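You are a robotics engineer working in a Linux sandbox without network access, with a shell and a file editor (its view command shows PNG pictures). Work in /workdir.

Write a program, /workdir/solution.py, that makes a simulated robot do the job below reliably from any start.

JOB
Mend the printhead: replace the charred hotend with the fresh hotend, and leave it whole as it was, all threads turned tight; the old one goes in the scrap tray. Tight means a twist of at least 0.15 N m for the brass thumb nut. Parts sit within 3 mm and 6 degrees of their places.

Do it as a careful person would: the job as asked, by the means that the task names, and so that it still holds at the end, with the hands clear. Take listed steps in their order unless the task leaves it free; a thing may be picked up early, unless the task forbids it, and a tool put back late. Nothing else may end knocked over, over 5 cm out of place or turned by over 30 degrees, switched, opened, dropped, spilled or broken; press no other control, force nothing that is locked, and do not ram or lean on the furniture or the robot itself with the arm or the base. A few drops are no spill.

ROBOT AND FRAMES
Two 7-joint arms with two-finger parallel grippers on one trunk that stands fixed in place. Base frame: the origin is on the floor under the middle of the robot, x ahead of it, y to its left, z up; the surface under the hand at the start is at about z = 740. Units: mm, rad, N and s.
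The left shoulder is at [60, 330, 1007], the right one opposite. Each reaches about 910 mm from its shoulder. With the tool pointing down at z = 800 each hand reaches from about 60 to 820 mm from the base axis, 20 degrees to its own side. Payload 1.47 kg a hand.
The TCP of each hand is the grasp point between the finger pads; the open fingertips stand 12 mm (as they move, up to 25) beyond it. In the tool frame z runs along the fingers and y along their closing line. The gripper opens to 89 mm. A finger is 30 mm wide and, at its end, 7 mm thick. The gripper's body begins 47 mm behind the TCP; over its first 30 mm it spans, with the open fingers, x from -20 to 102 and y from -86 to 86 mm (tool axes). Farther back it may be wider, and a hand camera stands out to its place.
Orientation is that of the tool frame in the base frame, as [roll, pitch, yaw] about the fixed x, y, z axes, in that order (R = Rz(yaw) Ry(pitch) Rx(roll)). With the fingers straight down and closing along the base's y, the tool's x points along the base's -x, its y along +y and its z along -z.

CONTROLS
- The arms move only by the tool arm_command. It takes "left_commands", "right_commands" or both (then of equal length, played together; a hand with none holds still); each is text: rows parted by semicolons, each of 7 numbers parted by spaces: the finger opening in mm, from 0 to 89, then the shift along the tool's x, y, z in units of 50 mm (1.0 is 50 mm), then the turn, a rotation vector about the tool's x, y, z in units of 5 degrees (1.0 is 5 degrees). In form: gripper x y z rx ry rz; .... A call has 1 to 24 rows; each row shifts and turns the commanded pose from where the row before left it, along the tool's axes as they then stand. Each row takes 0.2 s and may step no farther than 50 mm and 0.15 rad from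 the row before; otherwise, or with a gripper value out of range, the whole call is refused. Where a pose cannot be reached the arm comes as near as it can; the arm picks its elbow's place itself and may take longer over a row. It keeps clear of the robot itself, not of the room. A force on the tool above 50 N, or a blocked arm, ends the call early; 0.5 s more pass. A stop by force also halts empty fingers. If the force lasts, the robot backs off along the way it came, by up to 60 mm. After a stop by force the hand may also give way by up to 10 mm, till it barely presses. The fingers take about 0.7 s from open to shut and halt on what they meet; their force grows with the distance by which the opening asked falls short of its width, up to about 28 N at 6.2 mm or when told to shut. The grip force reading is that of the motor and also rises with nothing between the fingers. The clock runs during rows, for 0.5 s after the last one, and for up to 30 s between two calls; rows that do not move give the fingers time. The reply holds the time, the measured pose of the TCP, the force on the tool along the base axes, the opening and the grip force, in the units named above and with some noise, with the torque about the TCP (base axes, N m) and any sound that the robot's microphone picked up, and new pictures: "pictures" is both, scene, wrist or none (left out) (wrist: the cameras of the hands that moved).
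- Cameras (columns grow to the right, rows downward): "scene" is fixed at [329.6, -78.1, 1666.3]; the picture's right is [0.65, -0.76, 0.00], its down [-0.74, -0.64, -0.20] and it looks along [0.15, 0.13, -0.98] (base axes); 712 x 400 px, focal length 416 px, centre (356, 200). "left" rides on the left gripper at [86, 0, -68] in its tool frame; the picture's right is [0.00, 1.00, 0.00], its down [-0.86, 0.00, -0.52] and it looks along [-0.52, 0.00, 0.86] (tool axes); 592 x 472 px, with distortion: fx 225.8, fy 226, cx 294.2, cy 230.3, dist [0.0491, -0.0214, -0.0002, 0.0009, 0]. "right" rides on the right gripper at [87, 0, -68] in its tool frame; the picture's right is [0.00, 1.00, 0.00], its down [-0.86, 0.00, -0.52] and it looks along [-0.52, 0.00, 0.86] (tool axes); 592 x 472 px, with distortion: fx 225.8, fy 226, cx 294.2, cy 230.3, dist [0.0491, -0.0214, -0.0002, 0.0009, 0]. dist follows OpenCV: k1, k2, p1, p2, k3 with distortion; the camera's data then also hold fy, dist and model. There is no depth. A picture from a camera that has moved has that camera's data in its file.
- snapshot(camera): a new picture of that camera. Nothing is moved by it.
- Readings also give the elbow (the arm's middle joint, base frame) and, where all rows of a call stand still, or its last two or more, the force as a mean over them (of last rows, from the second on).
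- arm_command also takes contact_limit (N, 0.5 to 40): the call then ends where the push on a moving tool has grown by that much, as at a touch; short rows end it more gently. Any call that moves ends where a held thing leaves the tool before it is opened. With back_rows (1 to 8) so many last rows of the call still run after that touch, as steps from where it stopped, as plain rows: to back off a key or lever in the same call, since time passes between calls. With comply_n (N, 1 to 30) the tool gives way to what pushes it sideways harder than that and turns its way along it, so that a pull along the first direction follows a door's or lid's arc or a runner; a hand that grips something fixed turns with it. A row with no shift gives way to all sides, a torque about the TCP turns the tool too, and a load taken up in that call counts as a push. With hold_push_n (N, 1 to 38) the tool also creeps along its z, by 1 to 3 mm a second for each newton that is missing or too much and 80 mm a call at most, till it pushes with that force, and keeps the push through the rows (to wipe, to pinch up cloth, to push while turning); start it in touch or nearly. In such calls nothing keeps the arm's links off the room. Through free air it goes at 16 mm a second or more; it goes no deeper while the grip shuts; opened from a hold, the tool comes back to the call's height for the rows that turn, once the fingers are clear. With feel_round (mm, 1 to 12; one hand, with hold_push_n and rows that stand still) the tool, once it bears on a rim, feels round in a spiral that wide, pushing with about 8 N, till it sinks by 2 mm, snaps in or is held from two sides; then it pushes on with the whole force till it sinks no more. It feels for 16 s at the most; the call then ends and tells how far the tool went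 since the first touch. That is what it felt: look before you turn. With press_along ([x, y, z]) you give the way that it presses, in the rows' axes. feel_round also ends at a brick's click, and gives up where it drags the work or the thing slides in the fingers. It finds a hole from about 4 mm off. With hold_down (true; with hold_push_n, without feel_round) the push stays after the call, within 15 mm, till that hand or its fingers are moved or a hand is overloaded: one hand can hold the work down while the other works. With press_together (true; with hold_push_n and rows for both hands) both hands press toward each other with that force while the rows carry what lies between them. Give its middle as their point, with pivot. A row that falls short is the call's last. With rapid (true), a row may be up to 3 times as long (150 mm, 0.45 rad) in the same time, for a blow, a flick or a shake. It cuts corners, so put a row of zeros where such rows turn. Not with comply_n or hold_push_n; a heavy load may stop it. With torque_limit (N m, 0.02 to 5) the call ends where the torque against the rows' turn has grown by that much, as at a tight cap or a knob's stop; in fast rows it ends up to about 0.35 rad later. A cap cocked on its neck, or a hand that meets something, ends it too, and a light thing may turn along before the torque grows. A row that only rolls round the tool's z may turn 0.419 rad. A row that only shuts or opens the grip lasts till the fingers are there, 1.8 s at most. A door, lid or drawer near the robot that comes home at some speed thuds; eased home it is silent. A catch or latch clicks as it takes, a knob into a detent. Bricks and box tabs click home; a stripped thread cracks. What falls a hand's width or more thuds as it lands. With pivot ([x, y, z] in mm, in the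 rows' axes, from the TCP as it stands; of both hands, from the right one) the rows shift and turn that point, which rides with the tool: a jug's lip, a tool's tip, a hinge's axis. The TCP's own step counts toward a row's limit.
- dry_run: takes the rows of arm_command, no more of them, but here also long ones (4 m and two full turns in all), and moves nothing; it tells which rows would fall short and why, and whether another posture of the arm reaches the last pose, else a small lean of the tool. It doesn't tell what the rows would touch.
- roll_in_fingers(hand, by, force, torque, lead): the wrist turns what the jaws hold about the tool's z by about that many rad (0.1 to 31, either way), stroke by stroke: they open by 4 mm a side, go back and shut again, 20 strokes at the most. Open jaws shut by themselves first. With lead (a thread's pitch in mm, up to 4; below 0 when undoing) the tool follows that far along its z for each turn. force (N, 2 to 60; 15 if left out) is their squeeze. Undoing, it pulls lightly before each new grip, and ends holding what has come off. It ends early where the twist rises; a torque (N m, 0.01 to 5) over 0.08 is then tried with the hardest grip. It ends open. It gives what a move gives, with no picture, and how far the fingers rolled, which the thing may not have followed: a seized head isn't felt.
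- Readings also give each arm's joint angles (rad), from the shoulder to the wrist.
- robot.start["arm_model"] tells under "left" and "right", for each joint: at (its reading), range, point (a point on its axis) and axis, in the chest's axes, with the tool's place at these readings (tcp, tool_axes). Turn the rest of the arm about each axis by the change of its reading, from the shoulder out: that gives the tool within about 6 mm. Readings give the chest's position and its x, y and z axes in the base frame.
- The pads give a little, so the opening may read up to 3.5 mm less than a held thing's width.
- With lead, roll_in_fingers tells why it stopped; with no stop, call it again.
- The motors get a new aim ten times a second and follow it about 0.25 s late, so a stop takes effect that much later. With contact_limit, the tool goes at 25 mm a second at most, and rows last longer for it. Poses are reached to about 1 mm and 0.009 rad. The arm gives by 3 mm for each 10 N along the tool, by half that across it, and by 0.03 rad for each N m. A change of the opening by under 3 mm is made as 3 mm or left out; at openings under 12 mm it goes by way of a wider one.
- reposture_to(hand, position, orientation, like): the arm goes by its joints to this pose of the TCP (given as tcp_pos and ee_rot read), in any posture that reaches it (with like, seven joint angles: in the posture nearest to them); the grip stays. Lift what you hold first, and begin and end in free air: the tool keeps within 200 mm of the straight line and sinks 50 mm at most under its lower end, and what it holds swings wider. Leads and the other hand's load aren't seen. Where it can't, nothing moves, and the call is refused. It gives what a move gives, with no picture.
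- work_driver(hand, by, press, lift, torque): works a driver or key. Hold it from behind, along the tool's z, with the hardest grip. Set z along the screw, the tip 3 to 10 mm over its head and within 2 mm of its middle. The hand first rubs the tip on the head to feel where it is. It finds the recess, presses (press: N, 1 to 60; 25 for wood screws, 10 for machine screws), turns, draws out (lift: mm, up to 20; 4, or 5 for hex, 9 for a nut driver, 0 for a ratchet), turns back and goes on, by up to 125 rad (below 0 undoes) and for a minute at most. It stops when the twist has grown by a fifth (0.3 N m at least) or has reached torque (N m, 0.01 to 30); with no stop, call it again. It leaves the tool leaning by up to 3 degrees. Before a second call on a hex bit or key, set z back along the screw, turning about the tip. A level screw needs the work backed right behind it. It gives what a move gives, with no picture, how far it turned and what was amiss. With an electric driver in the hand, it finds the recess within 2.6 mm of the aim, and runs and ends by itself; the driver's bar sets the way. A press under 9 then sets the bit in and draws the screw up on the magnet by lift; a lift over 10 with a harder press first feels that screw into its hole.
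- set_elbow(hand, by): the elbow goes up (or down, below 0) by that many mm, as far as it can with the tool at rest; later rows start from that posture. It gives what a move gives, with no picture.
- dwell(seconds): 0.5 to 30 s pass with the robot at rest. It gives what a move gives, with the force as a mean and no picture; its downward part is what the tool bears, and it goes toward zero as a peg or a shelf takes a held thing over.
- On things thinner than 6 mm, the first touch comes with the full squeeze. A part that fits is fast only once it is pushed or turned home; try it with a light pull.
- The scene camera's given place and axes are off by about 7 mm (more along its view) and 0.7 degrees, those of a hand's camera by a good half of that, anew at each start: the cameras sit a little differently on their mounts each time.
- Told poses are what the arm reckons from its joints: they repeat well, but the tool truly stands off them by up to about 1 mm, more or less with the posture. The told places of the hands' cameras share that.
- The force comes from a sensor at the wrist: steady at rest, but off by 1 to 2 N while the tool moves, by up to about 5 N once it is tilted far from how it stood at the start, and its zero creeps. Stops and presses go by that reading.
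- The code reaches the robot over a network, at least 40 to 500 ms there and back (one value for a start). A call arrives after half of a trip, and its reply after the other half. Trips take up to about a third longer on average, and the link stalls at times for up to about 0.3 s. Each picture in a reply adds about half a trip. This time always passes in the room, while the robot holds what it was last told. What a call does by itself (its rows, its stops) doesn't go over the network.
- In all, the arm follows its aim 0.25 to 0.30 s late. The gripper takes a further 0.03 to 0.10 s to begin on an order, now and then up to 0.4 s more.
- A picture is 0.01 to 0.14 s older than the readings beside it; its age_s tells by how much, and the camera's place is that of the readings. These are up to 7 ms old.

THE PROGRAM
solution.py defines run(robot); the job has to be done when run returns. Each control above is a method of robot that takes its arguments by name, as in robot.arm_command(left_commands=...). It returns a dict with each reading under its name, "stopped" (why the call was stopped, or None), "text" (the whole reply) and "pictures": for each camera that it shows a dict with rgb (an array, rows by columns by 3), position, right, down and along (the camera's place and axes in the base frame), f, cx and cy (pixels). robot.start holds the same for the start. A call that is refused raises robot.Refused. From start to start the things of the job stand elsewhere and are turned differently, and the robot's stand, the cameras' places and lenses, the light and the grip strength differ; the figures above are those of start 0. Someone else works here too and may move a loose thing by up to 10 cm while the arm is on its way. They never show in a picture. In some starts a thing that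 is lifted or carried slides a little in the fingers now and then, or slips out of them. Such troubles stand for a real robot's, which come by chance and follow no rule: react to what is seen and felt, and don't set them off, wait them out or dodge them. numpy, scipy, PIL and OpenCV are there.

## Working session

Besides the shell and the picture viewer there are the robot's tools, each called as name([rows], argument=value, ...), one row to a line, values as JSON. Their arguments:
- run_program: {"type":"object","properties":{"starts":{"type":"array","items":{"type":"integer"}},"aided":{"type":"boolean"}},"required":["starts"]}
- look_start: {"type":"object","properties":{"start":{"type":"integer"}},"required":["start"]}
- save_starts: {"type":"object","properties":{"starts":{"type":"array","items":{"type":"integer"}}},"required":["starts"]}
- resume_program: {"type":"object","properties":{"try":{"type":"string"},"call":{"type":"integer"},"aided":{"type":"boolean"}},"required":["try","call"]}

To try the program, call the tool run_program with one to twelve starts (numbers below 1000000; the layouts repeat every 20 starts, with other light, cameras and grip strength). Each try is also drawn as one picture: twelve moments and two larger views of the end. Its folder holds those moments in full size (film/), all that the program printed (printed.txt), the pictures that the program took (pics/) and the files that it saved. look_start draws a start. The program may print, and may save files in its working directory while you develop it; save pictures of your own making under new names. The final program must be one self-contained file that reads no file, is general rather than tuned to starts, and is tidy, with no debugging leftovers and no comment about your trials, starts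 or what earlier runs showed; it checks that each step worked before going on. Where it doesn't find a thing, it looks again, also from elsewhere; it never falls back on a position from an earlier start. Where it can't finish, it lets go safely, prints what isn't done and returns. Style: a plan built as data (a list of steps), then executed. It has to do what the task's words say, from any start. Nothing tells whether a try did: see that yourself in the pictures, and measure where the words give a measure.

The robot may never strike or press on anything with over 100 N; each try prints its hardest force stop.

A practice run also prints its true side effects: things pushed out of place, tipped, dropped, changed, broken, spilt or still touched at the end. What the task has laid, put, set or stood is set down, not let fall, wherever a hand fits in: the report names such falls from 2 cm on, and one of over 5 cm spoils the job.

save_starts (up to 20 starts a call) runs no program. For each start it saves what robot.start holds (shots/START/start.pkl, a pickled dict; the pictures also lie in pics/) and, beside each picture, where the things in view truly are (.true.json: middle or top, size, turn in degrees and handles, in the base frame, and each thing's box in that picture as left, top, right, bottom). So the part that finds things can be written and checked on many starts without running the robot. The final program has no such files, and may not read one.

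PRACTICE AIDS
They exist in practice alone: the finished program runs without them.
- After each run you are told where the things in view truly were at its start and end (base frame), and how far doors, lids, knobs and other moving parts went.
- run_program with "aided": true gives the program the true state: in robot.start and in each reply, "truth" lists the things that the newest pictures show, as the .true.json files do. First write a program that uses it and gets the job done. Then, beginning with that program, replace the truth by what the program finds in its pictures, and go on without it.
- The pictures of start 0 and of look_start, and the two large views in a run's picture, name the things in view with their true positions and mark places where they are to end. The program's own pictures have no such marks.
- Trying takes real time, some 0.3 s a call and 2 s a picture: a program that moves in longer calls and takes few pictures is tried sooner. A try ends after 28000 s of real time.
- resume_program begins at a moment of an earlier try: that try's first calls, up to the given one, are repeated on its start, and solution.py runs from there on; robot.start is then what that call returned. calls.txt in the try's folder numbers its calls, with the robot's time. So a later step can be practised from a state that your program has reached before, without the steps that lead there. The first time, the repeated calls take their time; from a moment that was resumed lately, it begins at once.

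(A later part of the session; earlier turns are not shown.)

```bash
cd /workdir/dev; cat parts/p6_steps* parts/p7_plan*; cat hooks.py; cat build.py
```

```text
# ---------------------------------------------------------------------------
# Steps.  Each begins and ends with an empty hand, and can be begun anew.
# ---------------------------------------------------------------------------

TIGHT = 0.18                         # N m; 0.15 counts as tight


def carriage_guesses(hand):
    """Where the carriage may be: by what is known, then by looks from more and more places."""
    if hand.partner.carriage:
        yield hand.partner.carriage.origin
    yield from guess_carriages(hand.look(), BOARD_HEIGHT)[:2]
    yield from guess_carriages(View(hand.robot.snapshot(camera="scene")["pictures"]["scene"]), BOARD_HEIGHT)[:2]
    for x, y in ((520.0, 0.0), (600.0, hand.sign * 150.0), (400.0, 0.0)):
        hand.move([x, y, 1020.0], hand.facing(hand.sign * 0.2))
        yield from guess_carriages(hand.look(), BOARD_HEIGHT)[:2]


def feel_top(hand, part, search=4.0):
    """Touch the top of a fitted part with the fingertips; returns by how much it stands too high."""
    hand.jaws = 6.0
    point = hand.carriage.place(part.top) + finger_reach(hand.jaws) * UP
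    hover(hand, point, hand.facing(hand.carriage.yaw, np.pi), max(CLEAR, part.top[2] + 36.0 + search), 0.0)
    touched = hand.feel_down(point[2] + search, step=5.0) or hand.feel_down(point[2] - search)
    excess = hand.position[2] - point[2]
    note("top", part.name, touched, float(excess))  #DEV
    hand.rise(hand.position[2] + 15.0)
    if not touched:
        raise Trouble(f"the {part.name} is not felt in its place")
    return excess


def survey(hand, nut):
    """Find the carriage, learn how this hand's camera sits, and feel the carriage's height."""
    hand.jaws, hand.mount = OPEN, np.zeros(6)
    hand.rise(BOARD_HEIGHT + 170.0)
    for guess in carriage_guesses(hand):
        hand.move(hand.within_reach(guess + [15.0, 0.0, 170.0]), hand.facing(hand.sign * 0.2))
        hand.carriage = search_carriage(hand.look(), guess)
        if hand.carriage:
            break
    else:
        raise Trouble("the carriage is not to be seen")
    views = look_round(hand, hand.carriage.place([15.0, 0.0, 0.0]), 102.0)
    for felt in (False, True):
        fit = fit_carriage(views, hand.carriage, hand.mount, calibrate=True, with_nuts=True)
        if fit is None:
            raise Trouble("the pictures of the carriage do not agree")
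        hand.carriage, hand.mount = fit
        if not felt:
            hand.carriage.origin[2] += feel_top(hand, nut, 14.0)


def nut_grip(hand, nut, yaw):
    """The nut's pose on its stud, and the grip for turning it."""
    pose = hand.carriage.outer(nut.seat)
    pose.origin[2] += np.clip(nut.backed, 0.0, THREAD_LENGTH)
    return pose, Grip(pose.origin, yaw, NUT_WIDTH, 3.6, 0.0, True)


def regrip_nut(hand, nut, yaw):
    """Open, turn the wrist back round the nut, centre on it and shut again."""
    pose, grip = nut_grip(hand, nut, yaw)
    point = grip.middle + (finger_reach(grip.width) - grip.depth) * UP
    hand.load, hand.jaws = None, grip.width + JAW_ROOM
    hand.play([hand.row()] + hand.roll_rows(yaw - hand.yaw))
    hand.move(hand.position + (point - hand.position) * [0.5, 0.5, 1.0])
    hand.set_jaws(0.0)
    if abs(hand.opening - NUT_WIDTH) > 3.0:
        raise Trouble(f"the fingers are not on the {nut.name}")
    hand.load, hand.hold = nut, Frame(at_height(point, hand.position[2]), hand.tool.axes).inner(pose)


def wrist_span(hand, nut):
    """Go over the nut; returns the least and the greatest yaw there."""
    hand.jaws = NUT_WIDTH + JAW_ROOM
    hover(hand, hand.carriage.place(nut.top), hand.yaw, CLEAR + 14.0, 0.0)
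    return hand.yaw_range()


def comes_free(hand):
    """Pull lightly on the held nut; True if it follows."""
    height = hand.position[2]
    hand.play(hand.shift_rows(3.5 * UP, 3.5) + [hand.row()])
    return hand.position[2] - height > 2.0


def unscrew(hand, nut):
    """Turn the nut back stroke by stroke; ends holding it, free of the thread but still on its stud."""
    low, high = wrist_span(hand, nut)
    grasp(hand, nut, *nut_grip(hand, nut, low))
    for _ in range(12):
        hand.play(hand.roll_rows(high - hand.yaw))
        nut.backed += PITCH * (high - low) / (2 * np.pi)
        if nut.backed > THREAD_LENGTH - 0.5 and comes_free(hand):
            yaw = high - (high - nut.resting_yaw(hand)) % np.pi
            hand.play(hand.roll_rows(yaw - hand.yaw))
            nut.fitted = False
            return yaw
        regrip_nut(hand, nut, low)
    raise Trouble(f"the {nut.name} does not come off")


def lies_clear(hand, part):
    """Whether a loose part lies on the bench beside the carriage."""
    points = hand.carriage.local(part.pose.place(part.shape.points))
    return points[:, 2].min() < 3.0 and np.all(np.any(np.abs(points[:, :2]) > FRAME_HALF, axis=1))


def take_off(hand, part):
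    """Take a nut or the clamp off the printhead and lay it on the board."""
    pose, grip = find_grip(hand, part)
    if part.fitted and isinstance(part, Nut):
        spot = free_place(hand, part.home, part.footprint)
        set_down(hand, spot, unscrew(hand, part))
    elif part.fitted or not lies_clear(hand, part):
        lay_out(hand, part, pose, grip, part.home)


def look_for_tray(hand):
    frame, hand.jaws = hand.carriage, OPEN
    for y, turn in ((130.0, np.pi), (220.0, 0.0), (0.0, np.pi), (-60.0, 0.0)):
        tray = find_tray(view_from(hand, frame.place([0.0, y, 0.0]), hand.facing(frame.yaw + turn), 190.0, 0.0), frame)
        if tray:
            return tray
    raise Trouble("the scrap tray is not to be seen")


def scrap(hand, hotend):
    """Lay the hotend in the scrap tray, and see that it lies there."""
    for _ in range(3):
        tray = look_for_tray(hand)
        pose, grip = find_grip(hand, hotend)
        points = tray.local(pose.place(hotend.shape.points))
        if np.all(np.abs(points[:, :2]) < TRAY_SIZE / 2 + 2.0) and points[:, 2].min() < TRAY_FLOOR + 4.0:
            return
        from_seat = hotend.fitted
        grasp(hand, hotend, pose, grip)
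        if from_seat:
            carry(hand, hand.position - hand.carriage.axes @ [22.0, 0.0, 0.0], hand.yaw)
        yaw = hand.facing(hand.yaw + tray.yaw - hand.held_pose().yaw, np.pi)
        set_down(hand, tray.place([0.0, 0.0, TRAY_FLOOR]), yaw)
    raise Trouble(f"the {hotend.name} does not stay in the tray")


def take_for_fitting(hand, part):
    """Take the part in its usual grip, after laying it out anew if need be; False if it is found in its place."""
    for _ in range(6):
        pose, grip = find_grip(hand, part)
        if part.fitted:
            return False
        if grip.usual and part.settled(pose, hand.carriage.origin[2]):
            grasp(hand, part, pose, grip)
            return True
        lay_out(hand, part, pose, grip, part.home)
    raise Trouble(f"the {part.name} does not come to lie right")


def insert(hand, part):
    """Measure how the part sits in the fingers and lower it into its seat; where it catches, try a little aside."""
    view = hand.look()
    update_carriage(hand, view)
    expected = hand.held_pose()
    held = part.in_hand(view, expected)
    if held is None:
        raise Trouble(f"the {part.name} sits askew in the fingers")
    note("held", part.name, (held.origin - expected.origin) @ turn_z(hand.yaw))  #DEV
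    seat = hand.carriage.outer(part.seat)
    turn = part.misalignment(held, seat)
    point, yaw = seat.origin + part.standoff * UP + turn_z(turn) @ (hand.position - held.origin), hand.yaw + turn
    carry(hand, point, yaw)
    for offset in part.offsets:
        hand.line_up(point + hand.carriage.axes @ offset + (part.entry + 2.0) * UP, yaw)
        touched = hand.feel_down(point[2] - 4.0, step=1.5)
        note("insert", part.name, offset, touched, (hand.position - point) @ turn_z(yaw))  #DEV
        if touched and hand.position[2] < point[2] + 2.5:
            return
        hand.rise(point[2] + part.entry + 4.0)
    raise Trouble(f"the {part.name} does not go into its place")


def fit(hand, part):
    """Put a loose part in its place: a nut on the start of its thread, the others fully home."""
    look_at_carriage(hand)
    if part.fitted or not take_for_fitting(hand, part):
        return
    seat, yaw = hand.carriage.outer(part.seat), behind(hand)
    point = seat.origin - tool_axes(yaw) @ hand.hold.origin
    if isinstance(part, Hotend):
        carry(hand, point - hand.carriage.axes @ [22.0, 0.0, 0.0], yaw)
    carry(hand, point, yaw)
    insert(hand, part)
    release(hand)
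    if isinstance(part, Nut):
        part.backed = THREAD_LENGTH
    elif feel_top(hand, part) > 1.8:
        raise Trouble(f"the {part.name} stands too high")
    part.fitted = True


def run_down(hand, nut, low, high):
    """Turn the held nut on stroke by stroke; True once it meets its seat."""
    while nut.backed > -3.0:
        hand.play(hand.shift_rows(-1.2 * UP, 2.0))
        met = hand.play(hand.roll_rows(low - high, FAST_ROLL if nut.backed > 1.2 else 0.14), torque_limit=0.08)
        nut.backed -= PITCH * (high - hand.yaw) / (2 * np.pi)
        if met:
            note("seated with backed", float(nut.backed))  #DEV
            return True
        regrip_nut(hand, nut, high)
    return False


def tighten(hand, nut, yaw):
    """Turn the seated nut on in small steps until the pads ride over its knurl; returns the greatest twist felt."""
    regrip_nut(hand, nut, yaw + 0.6)
    idle, twist = hand.twist, 0.0
    for _ in range(14):
        hand.play(hand.roll_rows(-0.08) + [hand.row()])
        twist = max(twist, abs(hand.twist - idle))
    note("twist", float(twist))  #DEV
    return twist


def screw_on(hand, nut):
    """Put the nut on its stud, run it down and turn it tight."""
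    fit(hand, nut)
    low, high = wrist_span(hand, nut)
    grasp(hand, nut, *nut_grip(hand, nut, high))
    seated = run_down(hand, nut, low, high)
    twist = tighten(hand, nut, (low + high) / 2) if seated else 0.0
    hand.load = None
    hand.set_jaws(NUT_WIDTH + JAW_ROOM)
    hand.rise(hand.position[2] + 25.0)
    nut.backed = feel_top(hand, nut, 8.0)
    if nut.backed > 1.8:
        take_off(hand, nut)
        raise Trouble(f"the {nut.name} does not go home on its thread")
    if twist < TIGHT:
        raise Trouble(f"the {nut.name} is not tight")
# ---------------------------------------------------------------------------
# The plan
# ---------------------------------------------------------------------------

Step = namedtuple("Step", "title action hand part")
ATTEMPTS = 8


def build_plan(robot):
    left_nut, right_nut = Nut("left thumb nut", STUD_Y), Nut("right thumb nut", -STUD_Y)
    clamp, charred, fresh = Clamp("clamp"), Hotend("charred hotend", fresh=False), Hotend("fresh hotend", fresh=True)
    left, right = (Hand(robot, side, [left_nut, right_nut, clamp, charred, fresh]) for side in ("left", "right"))
    left.partner, right.partner = right, left
    return [
        Step("clear the right hand", stand_aside, right, None),
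        Step("find the printhead with the left hand", survey, left, left_nut),
        Step("clear the left hand", stand_aside, left, None),
        Step("find the printhead with the right hand", survey, right, right_nut),
        Step("take off the right thumb nut", take_off, right, right_nut),
        Step("clear the right hand", stand_aside, right, None),
        Step("take off the left thumb nut", take_off, left, left_nut),
        Step("take off the clamp", take_off, left, clamp),
        Step("lay the charred hotend in the scrap tray", scrap, left, charred),
        Step("clear the left hand", stand_aside, left, None),
        Step("seat the fresh hotend", fit, right, fresh),
        Step("put the clamp back", fit, right, clamp),
        Step("screw the right thumb nut on tight", screw_on, right, right_nut),
        Step("clear the right hand", stand_aside, right, None),
        Step("screw the left thumb nut on tight", screw_on, left, left_nut),
        Step("clear the left hand", stand_aside, left, None),
    ]


def attempt(robot, title, action, *arguments):
    """Do one action; if it meets trouble, say so and return False."""
    try:
        action(*arguments)
    except (Trouble, robot.Refused) as trouble:
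        print(f"{title}: {trouble}")
        note("TROUBLE", trouble)  #DEV
        return False
    return True


def carry_out(robot, step):
    """Do a step, anew after each trouble; True once it has worked."""
    for _ in range(ATTEMPTS):
        if attempt(robot, step.title, step.action, step.hand, step.part):
            return True
        attempt(robot, "let go", let_go, step.hand)
    return False


def run(robot):
    plan = build_plan(robot)
    plan = dev_start(robot, plan)  #DEV
    for number, step in enumerate(plan):
        dev_step(step)  #DEV
        if not carry_out(robot, step):
            attempt(robot, "clear the hand", stand_aside, step.hand)
            print("Not done: " + "; ".join(later.title for later in plan[number:] if later.part))
            return
    print("The printhead is mended.")
# ---- dev hooks ----
import pickle, base64, time
np.set_printoptions(precision=2, suppress=True, linewidth=200)
DEV = dict(log=None, calls=0, t=0.0, pics=0, plan=None, truth=None)
RESUME = None
def note(*a):
    if DEV['log'] is None: DEV['log'] = open('log.txt', 'w')
    print('#', *[round(x, 3) if isinstance(x, float) else x for x in a], file=DEV['log'], flush=True)
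SHORT = {'brass thumb nut': 'nut', 'hotend clamp': 'clamp', 'fresh hotend': 'fresh', 'charred hotend': 'char', 'scrap tray': 'tray', 'printhead carriage': 'car'}
def truths(rep): return ' '.join(f"{SHORT[x['name']]}{[int(v) for v in x['centre']]}y{x['yaw']:.0f}t{x['tilt']}".replace(' ', '') for x in rep.get('truth') or [] if x['name'] in SHORT)
class Spy:
    def __init__(s, robot): s.r, s.start, s.Refused = robot, robot.start, robot.Refused
    def __getattr__(s, name):
        def call(**kw):
            rep = getattr(s.r, name)(**kw); DEV['calls'] += 1; DEV['rep'] = rep
            if name == 'snapshot':
                note(DEV['calls'], 'look', kw['camera'], truths(rep)); return rep
            h = 'left' if 'left_commands' in kw or kw.get('hand') == 'left' else 'right'
            rows = kw.get(h + '_commands', '').split(';')
            extra = [l[:130] for l in rep['text'].split('\n') if not l.startswith(('left_', 'right_', 'chest', 't:', 'right joints', 'left joints', 'stops so far'))]
            extra = ['TOUCH' if 'as much as was asked' in l and 'force' in l else l for l in extra]
            R = Rot.from_euler('xyz', rep[h + '_ee_rot']).as_matrix(); DEV['t'] = rep['t']
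            if 'pictures' in kw:
                note(DEV['calls'], 'look', h[0], rep[h + '_tcp_pos'], truths(rep)); return rep
            print(DEV['calls'], '%.1f' % rep['t'], h[0], len(rows), 'g%s' % rows[0].split('.')[0].strip(), rep[h + '_tcp_pos'], 'y%.1f' % np.degrees(np.arctan2(-R[1, 0], -R[0, 0])), 'j%.2f' % rep[h + '_joint angles'][6],
                  'F', rep[h + '_contact_force'], 'T', rep[h + '_ft_torque'][2], 'o', rep[h + '_opening'], *[f'{k}={v}' for k, v in kw.items() if 'commands' not in k], *extra, file=DEV['log'], flush=True)
            return rep
        return call
_look = Hand.look
def fr_(f): return f and (f.origin.tolist(), f.axes.tolist())
def _spy_look(h):
    v = _look(h); v.number = DEV['calls']
    pic = dict(v.picture); pic['rgb'] = np.asarray(pic['rgb'], np.uint8)
    pickle.dump(dict(pic=pic, truth=DEV['rep'].get('truth'), mount=h.mount, carriage=fr_(h.carriage), tcp=h.position, yaw=h.yaw, axes=h.tool.axes, side=h.side, load=h.load and h.load.name, hold=fr_(h.load and h.hold)), open('v%03d.pkl' % DEV['calls'], 'wb'))
    DEV.setdefault('looks', []).append(DEV['calls'])
    return v
Hand.look = _spy_look
def dev_located(hand, part, place, pose, rating):
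    key = {'left thumb nut': 'nut', 'right thumb nut': 'nut', 'clamp': 'clamp', 'fresh hotend': 'fresh', 'charred hotend': 'char'}[part.name]
    tr = [x for x in DEV['rep'].get('truth') or [] if SHORT.get(x['name']) == key]
    tr = min(tr, key=lambda x: np.linalg.norm(np.array(x['centre']) - (pose.origin if pose else place))) if tr else None
    note('LOCATED', key, pose and hand.carriage.local(pose.origin), pose and 'az %.0f tilt %.0f' % (np.degrees(pose.yaw), np.degrees(part.tilt(pose))), 'rating', rating, tr and pose and ('err', (pose.origin - tr['centre']).round(1).tolist(), tr['yaw'], tr['tilt']))
    with open('located.txt', 'a') as f:
        print(repr(dict(looks=DEV['looks'][-4:], part=part.name, place=place.tolist(), pose=fr_(pose), rating=float(rating), truth=tr, others=[(o.name, fr_(p)) for o, p in others(hand, part)])), file=f)
def dev_state(plan):
    hands = {s.hand.side: {k: getattr(s.hand, k) for k in ('mount', 'carriage', 'yaw', 'wrist', 'jaws')} for s in plan}
    parts = {p.name: {k: getattr(p, k) for k in ('fitted', 'pose', 'place', 'backed') if hasattr(p, k)} for p in plan[0].hand.parts}
    def plain(v): return ('F', fr_(v)) if isinstance(v, Frame) else ('A', v.tolist()) if isinstance(v, np.ndarray) else v if v is None or isinstance(v, bool) else float(v)
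    return {n: {a: {k: plain(v) for k, v in d.items()} for a, d in g.items()} for n, g in (('hands', hands), ('parts', parts))}
def dev_start(robot, plan):
    note('start'); DEV['plan'] = plan
    DEV['rng'] = np.random.default_rng(int(abs(robot.start['left_tcp_pos'][0]) * 10) + DROPS['seed'])
    spy = Spy(robot)
    for s in plan: s.hand.robot = spy
    if RESUME:
        def rich(v): return (Frame(*v[1]) if v[0] == 'F' else np.array(v[1])) if isinstance(v, tuple) else v
        DEV['calls'] = RESUME['calls']
        for s in plan: vars(s.hand).update({k: rich(v) for k, v in RESUME['hands'][s.hand.side].items()})
        for p in plan[0].hand.parts: vars(p).update({k: rich(v) for k, v in RESUME['parts'][p.name].items()})
        return plan[RESUME['index']:RESUME.get('stop')]
    return plan
def dev_step(step):
    index = [s is step for s in DEV['plan']].index(True); DEV['dropped'] = 0
    note('STEP', index, step.title, 'after call', DEV['calls'], 't', DEV['t'])
    with open('states.txt', 'a') as f: print(repr(dict(dev_state(DEV['plan']), index=index, calls=DEV['calls'])), file=f)
# ---- deliberate drops, to practise the recovery ----
DROPS = dict(p=0.0, seed=0, span=(2, 22))
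_carry, _play, _grasp, _release = carry, Hand.play, grasp, release
def grasp(hand, part, pose, grip):
    DEV['drop'] = None; DEV['armed'] = True
    return _grasp(hand, part, pose, grip)
def release(hand):
    DEV['drop'] = None
    return _release(hand)
def carry(hand, point, yaw):
    if DEV.pop('armed', None) and not DEV['dropped'] and DEV['rng'].random() < DROPS['p']:
        DEV['drop'] = int(DEV['rng'].integers(*DROPS['span'])); DEV['dropped'] += 1
    return _carry(hand, point, yaw)
def _drop_play(h, rows, **guards):
    k = DEV.get('drop')
    if k is None or not h.load: return _play(h, rows, **guards)
    if k >= len(rows):
        DEV['drop'] = k - len(rows); return _play(h, rows, **guards)
    DEV['drop'] = None; wide = '%.1f' % min(h.opening + 8, 89)
    rows = rows[:k] + [' '.join([wide] + r.split()[1:]) for r in (rows[k:k + 3] + [h.row()] * 3)[:3]]
    load, h.load = h.load, None
    _play(h, rows, **guards); note('DROPPED', load.name, h.carriage.local(h.position))
    h.load = load; h.rise(h.position[2] + 8) if False else None
    h.load = None; h.jaws = float(wide); h.rise(h.carriage.origin[2] + CLEAR); load.leave(h.held_pose(), known=False)
    raise Trouble('dev drop of the ' + load.name)
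Hand.play = _drop_play
"""build.py [final] | [resume RUNDIR INDEX [STOP]] | [extra=FILE]"""
import sys, glob, re
HEAD = '''"""Mend the printhead: swap the charred hotend for the fresh one and close the printhead again."""

from collections import namedtuple

import cv2
import numpy as np
from scipy import ndimage
from scipy.optimize import least_squares
from scipy.spatial.transform import Rotation as Rot
'''
args = [a for a in sys.argv[1:] if not a.startswith('extra=')]
src = '\n\n'.join([HEAD] + [open(f).read() for f in sorted(glob.glob('/workdir/dev/parts/p*.py'))])
if args[:1] == ['final']:
    src = ''.join(l for l in src.splitlines(True) if '#DEV' not in l)
else:
    src += '\n\n' + open('/workdir/dev/hooks.py').read()
    if args[:1] == ['resume']:
        st = [s for s in map(eval, open(f'/workdir/runs/{args[1]}/states.txt')) if s['index'] == int(args[2])][0]
        if len(args) > 3: st['stop'] = int(args[3])
        src += f'\nRESUME = {st!r}\n'; print('resume at call', st['calls'])
    for a in sys.argv[1:]:
        if a.startswith('extra='): src += '\n' + open(a[6:]).read()
open('/workdir/solution.py', 'w').write(src); compile(src, 'solution.py', 'exec'); print(len(src.splitlines()), 'lines')
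```

```bash
cd /workdir/runs/012_start2; awk '$1>=196 && $1<=228 || /^# (2[0-2][0-9]) /' log.txt | cut -c1-200 | grep -v '^# [A-Za-z]' | head -60; ls | head -20; ls film
```

```text
196 348.0 r 2 g27 [473.7, -174.8, 842.7] y118.5 j1.74 F [-0.1, 0.2, 0.5] T 0.0 o 27.1
197 349.1 r 2 g27 [474.2, -174.2, 807.5] y118.5 j1.83 F [0.1, 0.3, 0.6] T 0.0 o 27.1
198 350.0 r 1 g27 [474.6, -174.9, 806.5] y119.1 j1.81 F [0.2, -0.1, 0.2] T 0.0 o 27.1
199 350.9 r 1 g27 [474.2, -175.2, 803.0] y118.5 j1.84 F [0.1, 0.1, 0.4] T -0.01 o 27.1
200 351.8 r 1 g27 [474.9, -174.3, 802.0] y118.5 j1.84 F [0.0, 0.2, 0.5] T 0.0 o 27.1
201 353.7 r 6 g27 [474.8, -174.2, 778.9] y118.5 j1.90 F [0.0, 0.3, 0.5] T 0.01 o 27.1 contact_limit=3.0
202 354.8 r 1 g0 [474.7, -174.5, 778.8] y118.5 j1.90 F [-0.1, 0.1, 0.4] T 0.0 o 15.2
203 357.0 r 7 g0 [474.9, -174.5, 809.4] y118.5 j1.83 F [0.3, 0.1, -0.1] T 0.0 o 15.2 contact_limit=8.0
204 359.5 r 9 g0 [465.3, -31.8, 810.6] y179.9 j1.18 F [0.4, 0.0, -0.3] T 0.01 o 15.2
205 360.4 r 1 g0 [465.3, -30.5, 811.6] y-180.0 j1.17 F [0.2, 0.0, 0.0] T 0.0 o 15.2 contact_limit=8.0
206 361.3 r 1 g0 [487.2, -30.0, 811.9] y-179.5 j1.13 F [0.4, 0.4, 0.2] T -0.02 o 15.2
# 207 look r [487.5, -30.5, 812.0] fresh[515,-30,793]y-89t0 clamp[443,-31,756]y-90t0 nut[539,54,756]y-7t0 nut[540,-114,756]y-98t0 char[542,160,764]y-90t0 car[540,-30,776]y-90t0 tray[540,160,761]y-90t0
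208 364.0 r 1 g0 [487.6, -30.4, 812.0] y-180.0 j1.15 F [0.1, 0.1, 0.1] T -0.01 o 15.2
209 364.9 r 1 g0 [487.6, -29.2, 811.9] y-180.0 j1.14 F [0.1, 0.2, -0.1] T 0.0 o 15.2
210 365.8 r 1 g0 [487.9, -29.7, 808.3] y-180.0 j1.15 F [0.1, 0.0, -0.2] T -0.01 o 15.2
211 366.7 r 1 g0 [488.6, -29.8, 806.4] y-180.0 j1.15 F [0.0, 0.1, -0.1] T -0.01 o 15.2
212 367.6 r 1 g0 [487.4, -30.3, 804.2] y180.0 j1.15 F [0.1, 0.2, 0.0] T -0.01 o 15.2
213 369.3 r 9 g0 [487.3, -29.8, 799.9] y-179.9 j1.16 F [-0.1, 0.1, 0.6] T -0.01 o 15.2 contact_limit=3.0 TOUCH
214 370.1 r 1 g0 [487.2, -30.2, 805.9] y180.0 j1.15 F [0.3, -0.3, 0.2] T 0.01 o 15.2
215 371.1 r 1 g0 [488.2, -29.4, 811.5] y-179.9 j1.15 F [0.0, 0.1, -0.2] T -0.01 o 15.2
216 371.9 r 1 g0 [488.3, -30.6, 809.2] y-180.0 j1.14 F [0.2, 0.3, 0.1] T 0.0 o 15.2
217 372.8 r 1 g0 [488.2, -30.1, 805.9] y-180.0 j1.15 F [0.3, 0.0, 0.0] T 0.0 o 15.2
218 373.7 r 1 g0 [487.8, -29.6, 804.1] y-180.0 j1.15 F [0.0, 0.0, 0.0] T 0.0 o 15.2
219 376.1 r 9 g0 [488.0, -29.4, 794.9] y-180.0 j1.16 F [0.3, 0.0, 0.8] T -0.01 o 15.2 contact_limit=3.0 TOUCH
220 377.4 r 1 g26 [488.0, -29.4, 794.9] y-180.0 j1.16 F [0.1, 0.4, 0.4] T 0.0 o 26.0
221 378.7 r 3 g6 [487.7, -29.7, 842.8] y-180.0 j1.11 F [0.3, 0.0, 0.0] T -0.01 o 15.6
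222 379.8 r 2 g6 [539.4, -29.9, 841.7] y-179.9 j1.05 F [-0.2, 0.0, -0.4] T 0.0 o 15.6
223 381.9 r 6 g6 [539.6, -30.2, 818.6] y-179.9 j1.07 F [-0.2, 0.0, 0.5] T 0.01 o 15.6 contact_limit=3.0 TOUCH
224 382.8 r 1 g6 [539.5, -30.6, 834.1] y-180.0 j1.06 F [0.2, 0.3, 0.0] T 0.0 o 15.6
225 383.7 r 1 g6 [539.3, -30.0, 845.9] y-180.0 j1.05 F [0.1, 0.0, -0.1] T 0.0 o 15.6
226 384.7 r 1 g6 [539.5, -29.5, 845.6] y-179.9 j1.04 F [0.1, 0.0, 0.0] T 0.02 o 15.6
227 386.1 r 1 g89 [520.4, -30.1, 855.8] y-180.0 j1.07 F [-0.1, -0.1, 0.2] T 0.0 o 88.8
# 228 look r [520.4, -30.1, 855.8] fresh[464,-39,772]y-104t126 clamp[443,-31,756]y-90t0 nut[539,54,756]y-7t0 nut[540,-114,756]y-98t0 char[542,160,764]y-90t0 car[540,-30,776]y-90t0 tray[540,160,761]y-9
calls.txt
film
film.png
located.txt
log.txt
pics
printed.txt
solution.py
states.txt
v002.pkl
v004.pkl
v007.pkl
v009.pkl
v011.pkl
v013.pkl
v021.pkl
v024.pkl
v026.pkl
v028.pkl
v030.pkl
00_0s.png
01_38s.png
02_74s.png
03_130s.png
04_183s.png
05_260s.png
06_367s.png
07_503s.png
08_656s.png
09_815s.png
10_954s.png
11_1111s.png
```

```bash
cd /workdir/dev; cat parts/p1_view* parts/p2_find* parts/p2b* parts/p2c*; cat env.py
```

```text
# ---------------------------------------------------------------------------
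# Camera geometry
# ---------------------------------------------------------------------------

def turn_z(angle):
    return Rot.from_euler("z", angle).as_matrix()


def wrap(angle, period=2 * np.pi):
    return (angle + period / 2) % period - period / 2


def at_height(point, z):
    return np.array([point[0], point[1], z], float)


class Frame:
    """An origin with three axes, which are given as a matrix or as a turn about the vertical."""

    def __init__(self, origin, turn=0.0):
        self.origin = np.array(origin, float)
        self.axes = turn_z(turn) if np.isscalar(turn) else np.array(turn, float)
        self.yaw = float(np.arctan2(self.axes[1, 0], self.axes[0, 0]))

    def place(self, local):
        return np.asarray(local, float) @ self.axes.T + self.origin

    def local(self, point):
        return (np.asarray(point, float) - self.origin) @ self.axes

    def outer(self, frame):
        """A frame that is given within this one, in the base frame."""
        return Frame(self.place(frame.origin), self.axes @ frame.axes)

    def inner(self, frame):
        """A frame that is given in the base frame, within this one."""
        return Frame(self.local(frame.origin), self.axes.T @ frame.axes)


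class View:
    """One picture with its camera; `mount` corrects the camera's told place (shift, rotation vector)."""

    def __init__(self, picture, mount=None):
        self.picture = picture
        self.rgb = np.asarray(picture["rgb"], np.float32)[..., :3]
        self.focal = np.array([picture["f"], picture.get("fy", picture["f"])], float)
        self.centre = np.array([picture["cx"], picture["cy"]], float)
        self.dist = np.array(picture.get("dist", np.zeros(5)), float)
        self.set_mount(np.zeros(6) if mount is None else mount)

    def set_mount(self, mount):
        told = np.array([self.picture[k] for k in ("right", "down", "along")], float).T
        self.position = np.array(self.picture["position"], float) + told @ mount[:3]
        self.axes = told @ Rot.from_rotvec(mount[3:]).as_matrix()

    def project(self, points):
        q = (np.asarray(points, float) - self.position) @ self.axes
        depth = np.maximum(q[..., 2], 1e-3)
        x, y = q[..., 0] / depth, q[..., 1] / depth
        k1, k2, p1, p2, k3 = self.dist
        r2 = np.minimum(x * x + y * y, 3.0)
        gain = 1 + k1 * r2 + k2 * r2 ** 2 + k3 * r2 ** 3
        u = x * gain + 2 * p1 * x * y + p2 * (r2 + 2 * x * x)
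        v = y * gain + p1 * (r2 + 2 * y * y) + 2 * p2 * x * y
        return np.stack([u, v], -1) * self.focal + self.centre

    def shows(self, points, margin=3):
        uv = self.project(points)
        size = np.array(self.rgb.shape[1::-1])
        return np.all((uv > margin) & (uv < size - 1 - margin), axis=-1)

    def on_level(self, point, z):
        """Where the line of sight through `point` meets the height z."""
        ray = np.asarray(point, float) - self.position
        return self.position + ray * (z - self.position[2]) / ray[2]

    def sample(self, points, image=None):
        uv = self.project(points).astype(np.float32)
        grid = uv if uv.ndim == 3 else uv[None]
        values = cv2.remap(self.rgb if image is None else image, grid[..., 0], grid[..., 1], cv2.INTER_CUBIC)
        return values if uv.ndim == 3 else values[0]


class Patch:
    """A level piece of a view as if seen from straight above; rows run along x, columns along y."""

    def __init__(self, view, middle, half, cell, yaw=0.0):
        self.frame, self.cell = Frame(middle, yaw), cell
        self.half = np.round(np.broadcast_to(half, 2) / cell).astype(int)
        x, y = np.meshgrid(*[np.arange(-n, n + 1) * cell for n in self.half], indexing="ij")
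        self.points = self.frame.place(np.stack([x, y, 0 * x], -1))
        self.rgb = np.clip(view.sample(self.points), 0, 255)
        self.seen = view.shows(self.points)

    def point(self, row, column):
        x, y = (np.array([row, column]) - self.half) * self.cell
        return self.frame.place([x, y, 0.0])

    def index(self, points):
        return self.frame.local(points)[..., :2] / self.cell + self.half


def peak(score):
    """Sub-cell place and value of a map's highest point."""
    index = np.unravel_index(np.argmax(score), score.shape)
    place = np.array(index, float)
    for axis in (0, 1):
        if 0 < index[axis] < score.shape[axis] - 1:
            step = np.eye(2, dtype=int)[axis]
            low, mid, high = (score[tuple(index + k * step)] for k in (-1, 0, 1))
            place[axis] += 0.5 * (low - high) / min(low - 2 * mid + high, -1e-9)
    return place, float(score[index])


def spot_scores(image, cell, radius, rim):
    """How well each cell looks like the middle of a dark disc on a brighter ground (-1 to 1)."""
    n = int(round((radius + rim) / cell))
    r = np.hypot(*np.mgrid[-n:n + 1, -n:n + 1]) * cell
    inside = (r <= radius + rim).astype(np.float32)
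    model = np.clip((r - radius) / max(0.7, cell) + 0.5, 0, 1).astype(np.float32)
    model = (model - (model * inside).sum() / inside.sum()) * inside
    image = (image - image.mean()).astype(np.float32)
    total, squares = cv2.filter2D(image, -1, inside), cv2.filter2D(image * image, -1, inside)
    spread = np.maximum(squares - total * total / inside.sum(), 0) + 16.0 * inside.sum()
    return cv2.filter2D(image, -1, model) / np.sqrt(spread * (model * model).sum())


def find_spot(view, guess, radius, rim, search, channel):
    """The best dark disc within `search` of a guess, on its level: (place, score)."""
    patch = Patch(view, guess, search + radius + rim, 0.2)
    score = spot_scores(channel(patch.rgb), patch.cell, radius, rim)
    whole = ndimage.minimum_filter(patch.seen, int(2 * radius / patch.cell))
    score[(np.linalg.norm(patch.points - guess, axis=-1) > search) | ~whole] = -1
    index, value = peak(score)
    return patch.point(*index), value


def grey(rgb):
    return rgb.mean(-1)


def warmth(rgb):
    return rgb[..., 0] - rgb[..., 2]


def hsv(rgb):
    h, s, v = cv2.split(cv2.cvtColor(np.ascontiguousarray(rgb / 255.0, np.float32), cv2.COLOR_RGB2HSV))
    return h, s, v


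def redness(rgb):
    return rgb[..., 0]
# ---------------------------------------------------------------------------
# Finding things
# ---------------------------------------------------------------------------

BOARD_TINT = np.array([0.9, 1.0, 1.1])   # the board's colour in white light


def colour_mask(rgb, name):
    hue, sat, value = hsv(rgb)
    if name == "board":
        return (rgb[..., 2] > 1.02 * rgb[..., 0]) & (sat < 0.5) & (value > 0.16) & (value < 0.8)
    low, high, least_sat, least_value = {
        "brass": (31, 62, 0.5, 0.12), "orange": (10, 30, 0.6, 0.2), "blue": (200, 232, 0.52, 0.12),
        "burnt": (6, 34, 0.22, 0.1), "red": (338, 369, 0.55, 0.15)}[name]
    return ((hue - low) % 360 < high - low) & (sat > least_sat) & (value > least_value)


def blobs(patch, mask, least, most):
    """The connected parts of a mask with an area in range (mm^2): (middle, area, points), largest first."""
    count, labels, stats, middles = cv2.connectedComponentsWithStats((mask & patch.seen).astype(np.uint8))
    found = []
    for k in range(1, count):
        area = stats[k, cv2.CC_STAT_AREA] * patch.cell ** 2
        if least <= area <= most:
            found.append((patch.point(*middles[k][::-1]), area, patch.points[labels == k]))
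    return sorted(found, key=lambda blob: -blob[1])


def board_share(view, middle, radius):
    """How much of a ring round `middle` shows the board."""
    points = ring(middle, radius, 72)
    return float(np.mean(colour_mask(view.sample(points)[None], "board")[0] & view.shows(points)))


def guess_carriages(view, board):
    """Rough places of the carriage: orange and brass things that have the board all round them."""
    patch = Patch(view, [560.0, 0.0, board + NUT_SEAT], (330, 520), 2.0)
    mask = colour_mask(patch.rgb, "orange") | colour_mask(patch.rgb, "brass")
    mask = ndimage.binary_closing(ndimage.binary_opening(mask), iterations=2)
    rated = [(board_share(view, view.on_level(middle, board), 100.0), at_height(middle, board))
             for middle, _, _ in blobs(patch, mask, 350, 5000)]
    return [place for share, place in sorted(rated, key=lambda item: -item[0]) if share > 0.4]


def search_carriage(view, guess, reach=35.0):
    """The carriage's frame within `reach` of a guess, by its pattern of screws and bolts; or None."""
    n, best = int(reach / 0.5), (0.72, None)
    for rise in (0.0, -6.0, 6.0, -12.0, 12.0):
        layers = []
        for marks, radius, rim, sign in ((MOTOR_SCREWS, 2.2, 1.6, 1), (WHEEL_BOLTS, 4.0, 2.5, -1)):
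            patch = Patch(view, guess + [0, 0, marks[0, 2] + rise], reach + 75, 0.5)
            score = spot_scores(sign * grey(patch.rgb), patch.cell, radius, rim) * patch.seen
            layers.append((marks, ndimage.uniform_filter(ndimage.maximum_filter(score, 5), 3)))
        for yaw in np.radians(np.arange(-180, 180, 3.0)):
            total = 0.0
            for marks, score in layers:
                for row, column in np.round((marks @ turn_z(yaw).T)[:, :2] / 0.5).astype(int) + patch.half:
                    total = total + score[row - n:row + n + 1, column - n:column + n + 1] / 6
            index, value = peak(total)
            if value > best[0]:
                best = (value, Frame(view.on_level(guess + np.r_[(index - n) * 0.5, rise], guess[2]), yaw))
    return best[1]


def carriage_marks(view, frame, search, with_nuts):
    """Landmarks seen near where `frame` has them: (place on the carriage, pixel, weight)."""
    kinds = [(MOTOR_SCREWS, 2.2, 1.3, grey, 1.0), (WHEEL_BOLTS, 4.0, 2.0, lambda rgb: -grey(rgb), 0.35)]
    if with_nuts:
        kinds.append((NUT_TOPS, NUT_HOLE, 2.5, warmth, 0.7))
    marks = []
    for places, radius, rim, channel, weight in kinds:
        for local in places:
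            point, score = find_spot(view, frame.place(local), radius, rim, search, channel)
            if score > 0.7:
                marks.append((local, view.project(point), weight))
    return marks


def fit_carriage(views, frame, mount, calibrate=False, with_nuts=False):
    """Refine the carriage's frame, and with `calibrate` the camera's mount too: (frame, mount) or None."""
    height = frame.origin[2]
    state = np.r_[frame.origin[:2], frame.yaw, mount, np.zeros(3 * len(views))]
    spread = np.r_[[50.0, 50.0, 1.0], [4.0] * 3, [0.007] * 3, [0.3] * (3 * len(views))]
    free = slice(None) if calibrate else slice(3)
    prior = np.r_[state[:3], np.zeros(len(state) - 3)]

    def residuals(values):
        state[free] = values
        current = Frame([state[0], state[1], height], state[2])
        errors = [(0.2 * (state - prior) / spread)[free]]
        for view, marks, slack in zip(views, sightings, state[9:].reshape(-1, 3)):
            view.set_mount(state[3:9])
            errors += [(view.project(current.place(local) + slack) - pixel) * weight for local, pixel, weight in marks]
        return np.concatenate(errors)

    for search in (12.0 if calibrate else 4.0, 2.5, 1.5):
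        for view in views:
            view.set_mount(state[3:9])
        sightings = [carriage_marks(view, frame, search, with_nuts) for view in views]
        if sum(len(marks) >= 4 for marks in sightings) < (3 if calibrate else 1):
            return None
        fit = least_squares(residuals, state[free].copy(), loss="soft_l1", f_scale=0.4, x_scale=spread[free])
        errors = residuals(fit.x)[len(fit.x):]
        frame = Frame([state[0], state[1], height], state[2])
    return (frame, state[3:9].copy()) if np.percentile(np.abs(errors), 75) < 0.9 else None


def ring(middle, radius, count=36):
    angles = np.linspace(0, 2 * np.pi, count, endpoint=False)
    return middle + radius * np.stack([np.cos(angles), np.sin(angles), 0 * angles], -1)


def find_tray(view, carriage):
    """The scrap tray's frame on the board with x along its length, or None."""
    patch = Patch(view, carriage.place([0.0, 0.0, TRAY_RIM]), (260, 520), 2.0)
    mask = ndimage.binary_fill_holes(ndimage.binary_closing(colour_mask(patch.rgb, "red"), iterations=3))
    for _, _, points in blobs(patch, mask, 6000, 24000):
        middle, sides, angle = cv2.minAreaRect(points[:, :2].astype(np.float32))
        if np.all(np.abs(np.sort(sides) - np.sort(TRAY_SIZE) - 8.0) < 18.0):
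            return Frame([*middle, carriage.origin[2]], np.radians(angle + (90.0 if sides[1] > sides[0] else 0.0)))
    return None


def bare_board(patch):
    """Which cells of a patch at the board's height show nothing but the smooth, even board."""
    board = colour_mask(patch.rgb, "board") & patch.seen
    if board.sum() < 100:
        return board
    usual = np.median(patch.rgb[board], axis=0)
    light = grey(patch.rgb) / usual.mean()
    tint = np.linalg.norm(patch.rgb / np.maximum(light, 0.01)[..., None] - usual, axis=-1) / usual.mean()
    rough = ndimage.morphological_gradient(ndimage.gaussian_filter(light, 0.6), 3) > 0.2
    covered = ndimage.binary_closing(rough | (light < 0.45) | (light > 1.7) | (tint > 0.25), np.ones((5, 5)))
    labels, _ = ndimage.label(patch.seen & ~covered)
    return (labels > 0) & (np.bincount(labels.ravel())[labels] * patch.cell ** 2 > 2500)


def free_spot(view, wish, size, yaw, allowed):
    """The allowed place nearest to `wish` where a rectangle of that size and yaw lies on bare board, or None."""
    patch = Patch(view, wish, 110.0 + np.array(size) / 2, 1.5, yaw)
    fits = ndimage.minimum_filter(bare_board(patch), [int(side / patch.cell) | 1 for side in size], mode="constant")
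    places = patch.points[fits]
    return next(filter(allowed, places[np.argsort(np.linalg.norm(places - wish, axis=-1))]), None)
def evidence(view, carriage, look, twins):
    """For each pixel: 1 where it has that look, -1 where it has not, 0 on glare and on `twins` that look alike."""
    spots = carriage.place(np.mgrid[-120:121:10, -360:361:10, :1].reshape(3, -1).T)
    board = np.median(view.sample(spots)[view.shows(spots)], axis=0) if view.shows(spots).any() else BOARD_TINT
    rgb = view.rgb * (BOARD_TINT * board.mean() / board).astype(np.float32)
    if look == "fins":
        light, window = grey(rgb), np.ones((5, 5), np.uint8)
        bright, dark = (cv2.morphologyEx(light, kind, window) for kind in (cv2.MORPH_CLOSE, cv2.MORPH_OPEN))
        image = np.clip(12.0 * cv2.morphologyEx((bright - dark) / (bright + 40.0), cv2.MORPH_OPEN, window) - 1.6, -1, 1)
    else:
        image = np.where(colour_mask(rgb, look), 1.0, np.where(view.rgb.max(-1) > 190, 0.0, -1.0))
    known = np.zeros(image.shape, np.uint8)
    for point in twins[view.shows(twins)] if len(twins) else []:
        size = 2.8 * view.focal[0] / ((point - view.position) @ view.axes[:, 2])
        cv2.circle(known, np.round(view.project(point)).astype(int).tolist(), int(size + 1), 1, -1)
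    return cv2.GaussianBlur(np.where(known, np.minimum(image, 0.0), image).astype(np.float32), (0, 0), 0.8)


def densest_place(views, images, middle):
    """The middle of the largest lump round `middle` that has the look in most views, or None."""
    grid = middle + np.moveaxis(np.mgrid[-50:51:2, -50:51:2, -12:65:2], 0, -1)
    votes = sum(view.sample(grid.reshape(len(grid), -1, 3), image) for view, image in zip(views, images))
    labels, count = ndimage.label(votes.reshape(grid.shape[:3]) > max(0.7 * votes.max(), 0.25 * len(views)))
    return grid[labels == 1 + np.argmax(np.bincount(labels.ravel())[1:])].mean(0) if count else None


def agreement(views, images, points, areas, origins, turns):
    """For each pose of a surface: the mean evidence within its outlines, times their share of the usual size."""
    points, areas = points @ turns.transpose(0, 2, 1) + origins[:, None], areas @ turns.transpose(0, 2, 1)
    total = 0.0
    for view, image in zip(views, images):
        sight = view.position - origins
        facing = np.maximum(areas @ (sight / np.linalg.norm(sight, axis=1, keepdims=True))[..., None], 0.0)[..., 0]
        total = total + (facing * view.sample(points, image)).sum(1)
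    return 4.0 * total / len(views) / np.linalg.norm(areas[0], axis=1).sum()


def sharpness(views, shape, origins, turns):
    """For each pose of a shape: how well the pictures show its edges there."""
    pairs = np.array([edge[:2] for edge in shape.edges])
    total = 0.0
    for view in views:
        sight = np.einsum("nji,nj->ni", turns, view.position - origins)
        sight /= np.linalg.norm(sight, axis=1, keepdims=True)
        rolls = Rot.from_euler("x", -np.arctan2(sight[:, 1:2], sight[:, 2:3]) * shape.turned).as_matrix()
        colours = view.sample(pairs.reshape(-1, 3) @ (turns @ rolls).transpose(0, 2, 1) + origins[:, None])
        colours = colours.reshape(len(origins), *pairs.shape)
        steps = (colours[:, :, 0] - colours[:, :, 1]) / (colours.mean((2, 4))[..., None] + 30.0)
        for edge, step in zip(shape.edges, steps.transpose(1, 0, 2, 3)):
            contrast = np.abs(step).mean(-1) if edge.channel is None else step @ edge.channel
            shown = 1.0 if edge.normal is None else np.clip(3.0 * (sight @ edge.normal), 0.0, 1.0)
            total = total + edge.weight * shown * np.tanh(2 * contrast).mean(-1)
    return total / len(views) / sum(max(edge.weight, 0.0) * (1.0 if edge.normal is None else 0.5) for edge in shape.edges)


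def best_pose(rate, origins, turns, shape, first_step):
    """Improve the best of some poses by ever smaller random steps: (frame, rating)."""
    random = np.random.default_rng(0)
    arms = np.sqrt(np.sum(shape.points.var(0)) - shape.points.var(0))
    best = np.argsort(-rate(origins, turns))[:16]
    for size in np.geomspace(first_step, 0.12, 22):
        steps = size * random.normal(size=(len(best), 24, 6)) * (random.random((len(best), 24, 6)) < 0.5)
        steps[:, 0] = 0.0
        origins = (origins[best, None] + steps[..., :3] @ turns[best].transpose(0, 2, 1)).reshape(-1, 3)
        turns = np.repeat(turns[best], 24, 0) @ Rot.from_rotvec((steps[..., 3:] / arms).reshape(-1, 3)).as_matrix()
        ratings = rate(origins, turns)
        best = 24 * np.arange(len(best)) + ratings.reshape(-1, 24).argmax(1)
    winner = best[np.argmax(ratings[best])]
    return Frame(origins[winner], turns[winner]), float(ratings[winner])


def fit_shape(views, carriage, shape, looks, twins, middle):
    """A shape's pose round `middle`, by the looks of its stretches and by its edges: (frame, rating)."""
    stretches = []
    for look, first, last in looks:
        chosen = (shape.points[:, 0] > first) & (shape.points[:, 0] < last)
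        images = [evidence(view, carriage, look, twins.get(look, [])) for view in views]
        stretches.append((images, shape.points[chosen], shape.areas[chosen]))

    def by_looks(origins, turns):
        return np.mean([agreement(views, *stretch, origins, turns) for stretch in stretches], axis=0)

    def by_all(origins, turns):
        return by_looks(origins, turns) + 2.0 * sharpness(views, shape, origins, turns)

    seed, anchor = densest_place(views, stretches[0][0], middle), stretches[0][1].mean(0)
    if seed is None:
        return None, 0.0
    turns = Rot.random(1500, random_state=0).as_matrix()
    rough, _ = best_pose(by_looks, seed - turns @ anchor, turns, shape, 4.0)
    random = np.random.default_rng(0)
    near = rough.axes @ Rot.from_rotvec(random.normal(size=(1500, 3)) * [0, 0.15, 0.15]).as_matrix()
    turns = np.r_[turns, near @ Rot.from_euler("x", random.uniform(-np.pi, np.pi, (1500, 1))).as_matrix()]
    pose, rating = best_pose(by_all, rough.place(anchor) - turns @ anchor + random.normal(size=(3000, 3)), turns, shape, 2.0)
    note("fit", np.round([agreement(views, *stretch, pose.origin[None], pose.axes[None])[0] for stretch in stretches] + [sharpness(views, shape, pose.origin[None], pose.axes[None])[0], rating], 2))  #DEV
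    return pose, rating
import sys, glob, pickle, json, time, numpy as np, cv2
from scipy.spatial.transform import Rotation as Rot
from scipy.optimize import least_squares, minimize
from scipy import ndimage
from PIL import Image
sys.path.insert(0, '/workdir/dev')
def note(*a): pass
from collections import namedtuple
from vis import zoom, save
for _f in sorted(glob.glob('/workdir/dev/parts/p[012]*.py')): exec(open(_f).read())
np.set_printoptions(precision=2, suppress=True, linewidth=180)
S12 = [1, 3, 5, 6, 7, 8, 9, 10, 11, 15, 16, 17]
def rep(s, n, run='006'): return pickle.load(open(f'/workdir/runs/{run}_start{s}/{n}.pkl', 'rb'))
def pic(s, n, run='006'): return list(rep(s, n, run)['pictures'].values())[0]
def car(s): return pickle.load(open(f'/workdir/runs/006_start{s}/c.pkl', 'rb'))
def pics(run):
    return sorted(glob.glob(f'/workdir/runs/{run}/pics/*.png'))
def loadpic(f):
    d=json.load(open(f[:-4]+'.json')); d['rgb']=np.array(Image.open(f).convert('RGB')); return d
def state(run,index=-1):
    L=[eval(l) for l in open(f'/workdir/runs/{run}/states.txt')]
    return L[-1] if index==-1 else [s for s in L if s['index']==index][0]
def vw(run,n):
    d=pickle.load(open(f'/workdir/runs/{run}/v{n:03d}.pkl','rb')); d['view']=View(d['pic'],d.get('mount')); d['frame']=d.get('carriage') and Frame(*d['carriage']); return d
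def looks(run): return [int(f[-7:-4]) for f in sorted(glob.glob(f'/workdir/runs/{run}/v*.pkl'))]
def crop(v, c, half=45, step=0.4, image=None):
    ray=c-v.position; z=ray/np.linalg.norm(ray); x=np.cross(z,[0,0,1.]); x/=np.linalg.norm(x); y=np.cross(z,x)
    g=np.arange(-half,half,step); P=c+g[None,:,None]*x+g[:,None,None]*y
    def to(p):
        r=p-v.position; r=r/(r@z)[:,None]*np.linalg.norm(ray); return (np.c_[r@x,r@y]+half)/step
    im=v.sample(P,image)
    if image is not None: im=np.repeat(((im+1)*127)[...,None],3,-1)
    return np.ascontiguousarray(np.clip(im,0,255).astype(np.uint8)), to
def overlay(v, c, shape, pose, **kw):
    im,to=crop(v,c,**kw)
    if pose is not None:
        p=pose.place(shape.points); a=shape.areas@pose.axes.T; k=np.einsum('ij,ij->i',a,v.position-p)>0
        for u in to(p[k]).round().astype(int): cv2.circle(im,tuple(u.tolist()),0,(0,255,0))
    return im
def grid(ims,n):
    ims=ims+[0*ims[0]]*(-len(ims)%n); return np.vstack([np.hstack(ims[i:i+n]) for i in range(0,len(ims),n)])
```

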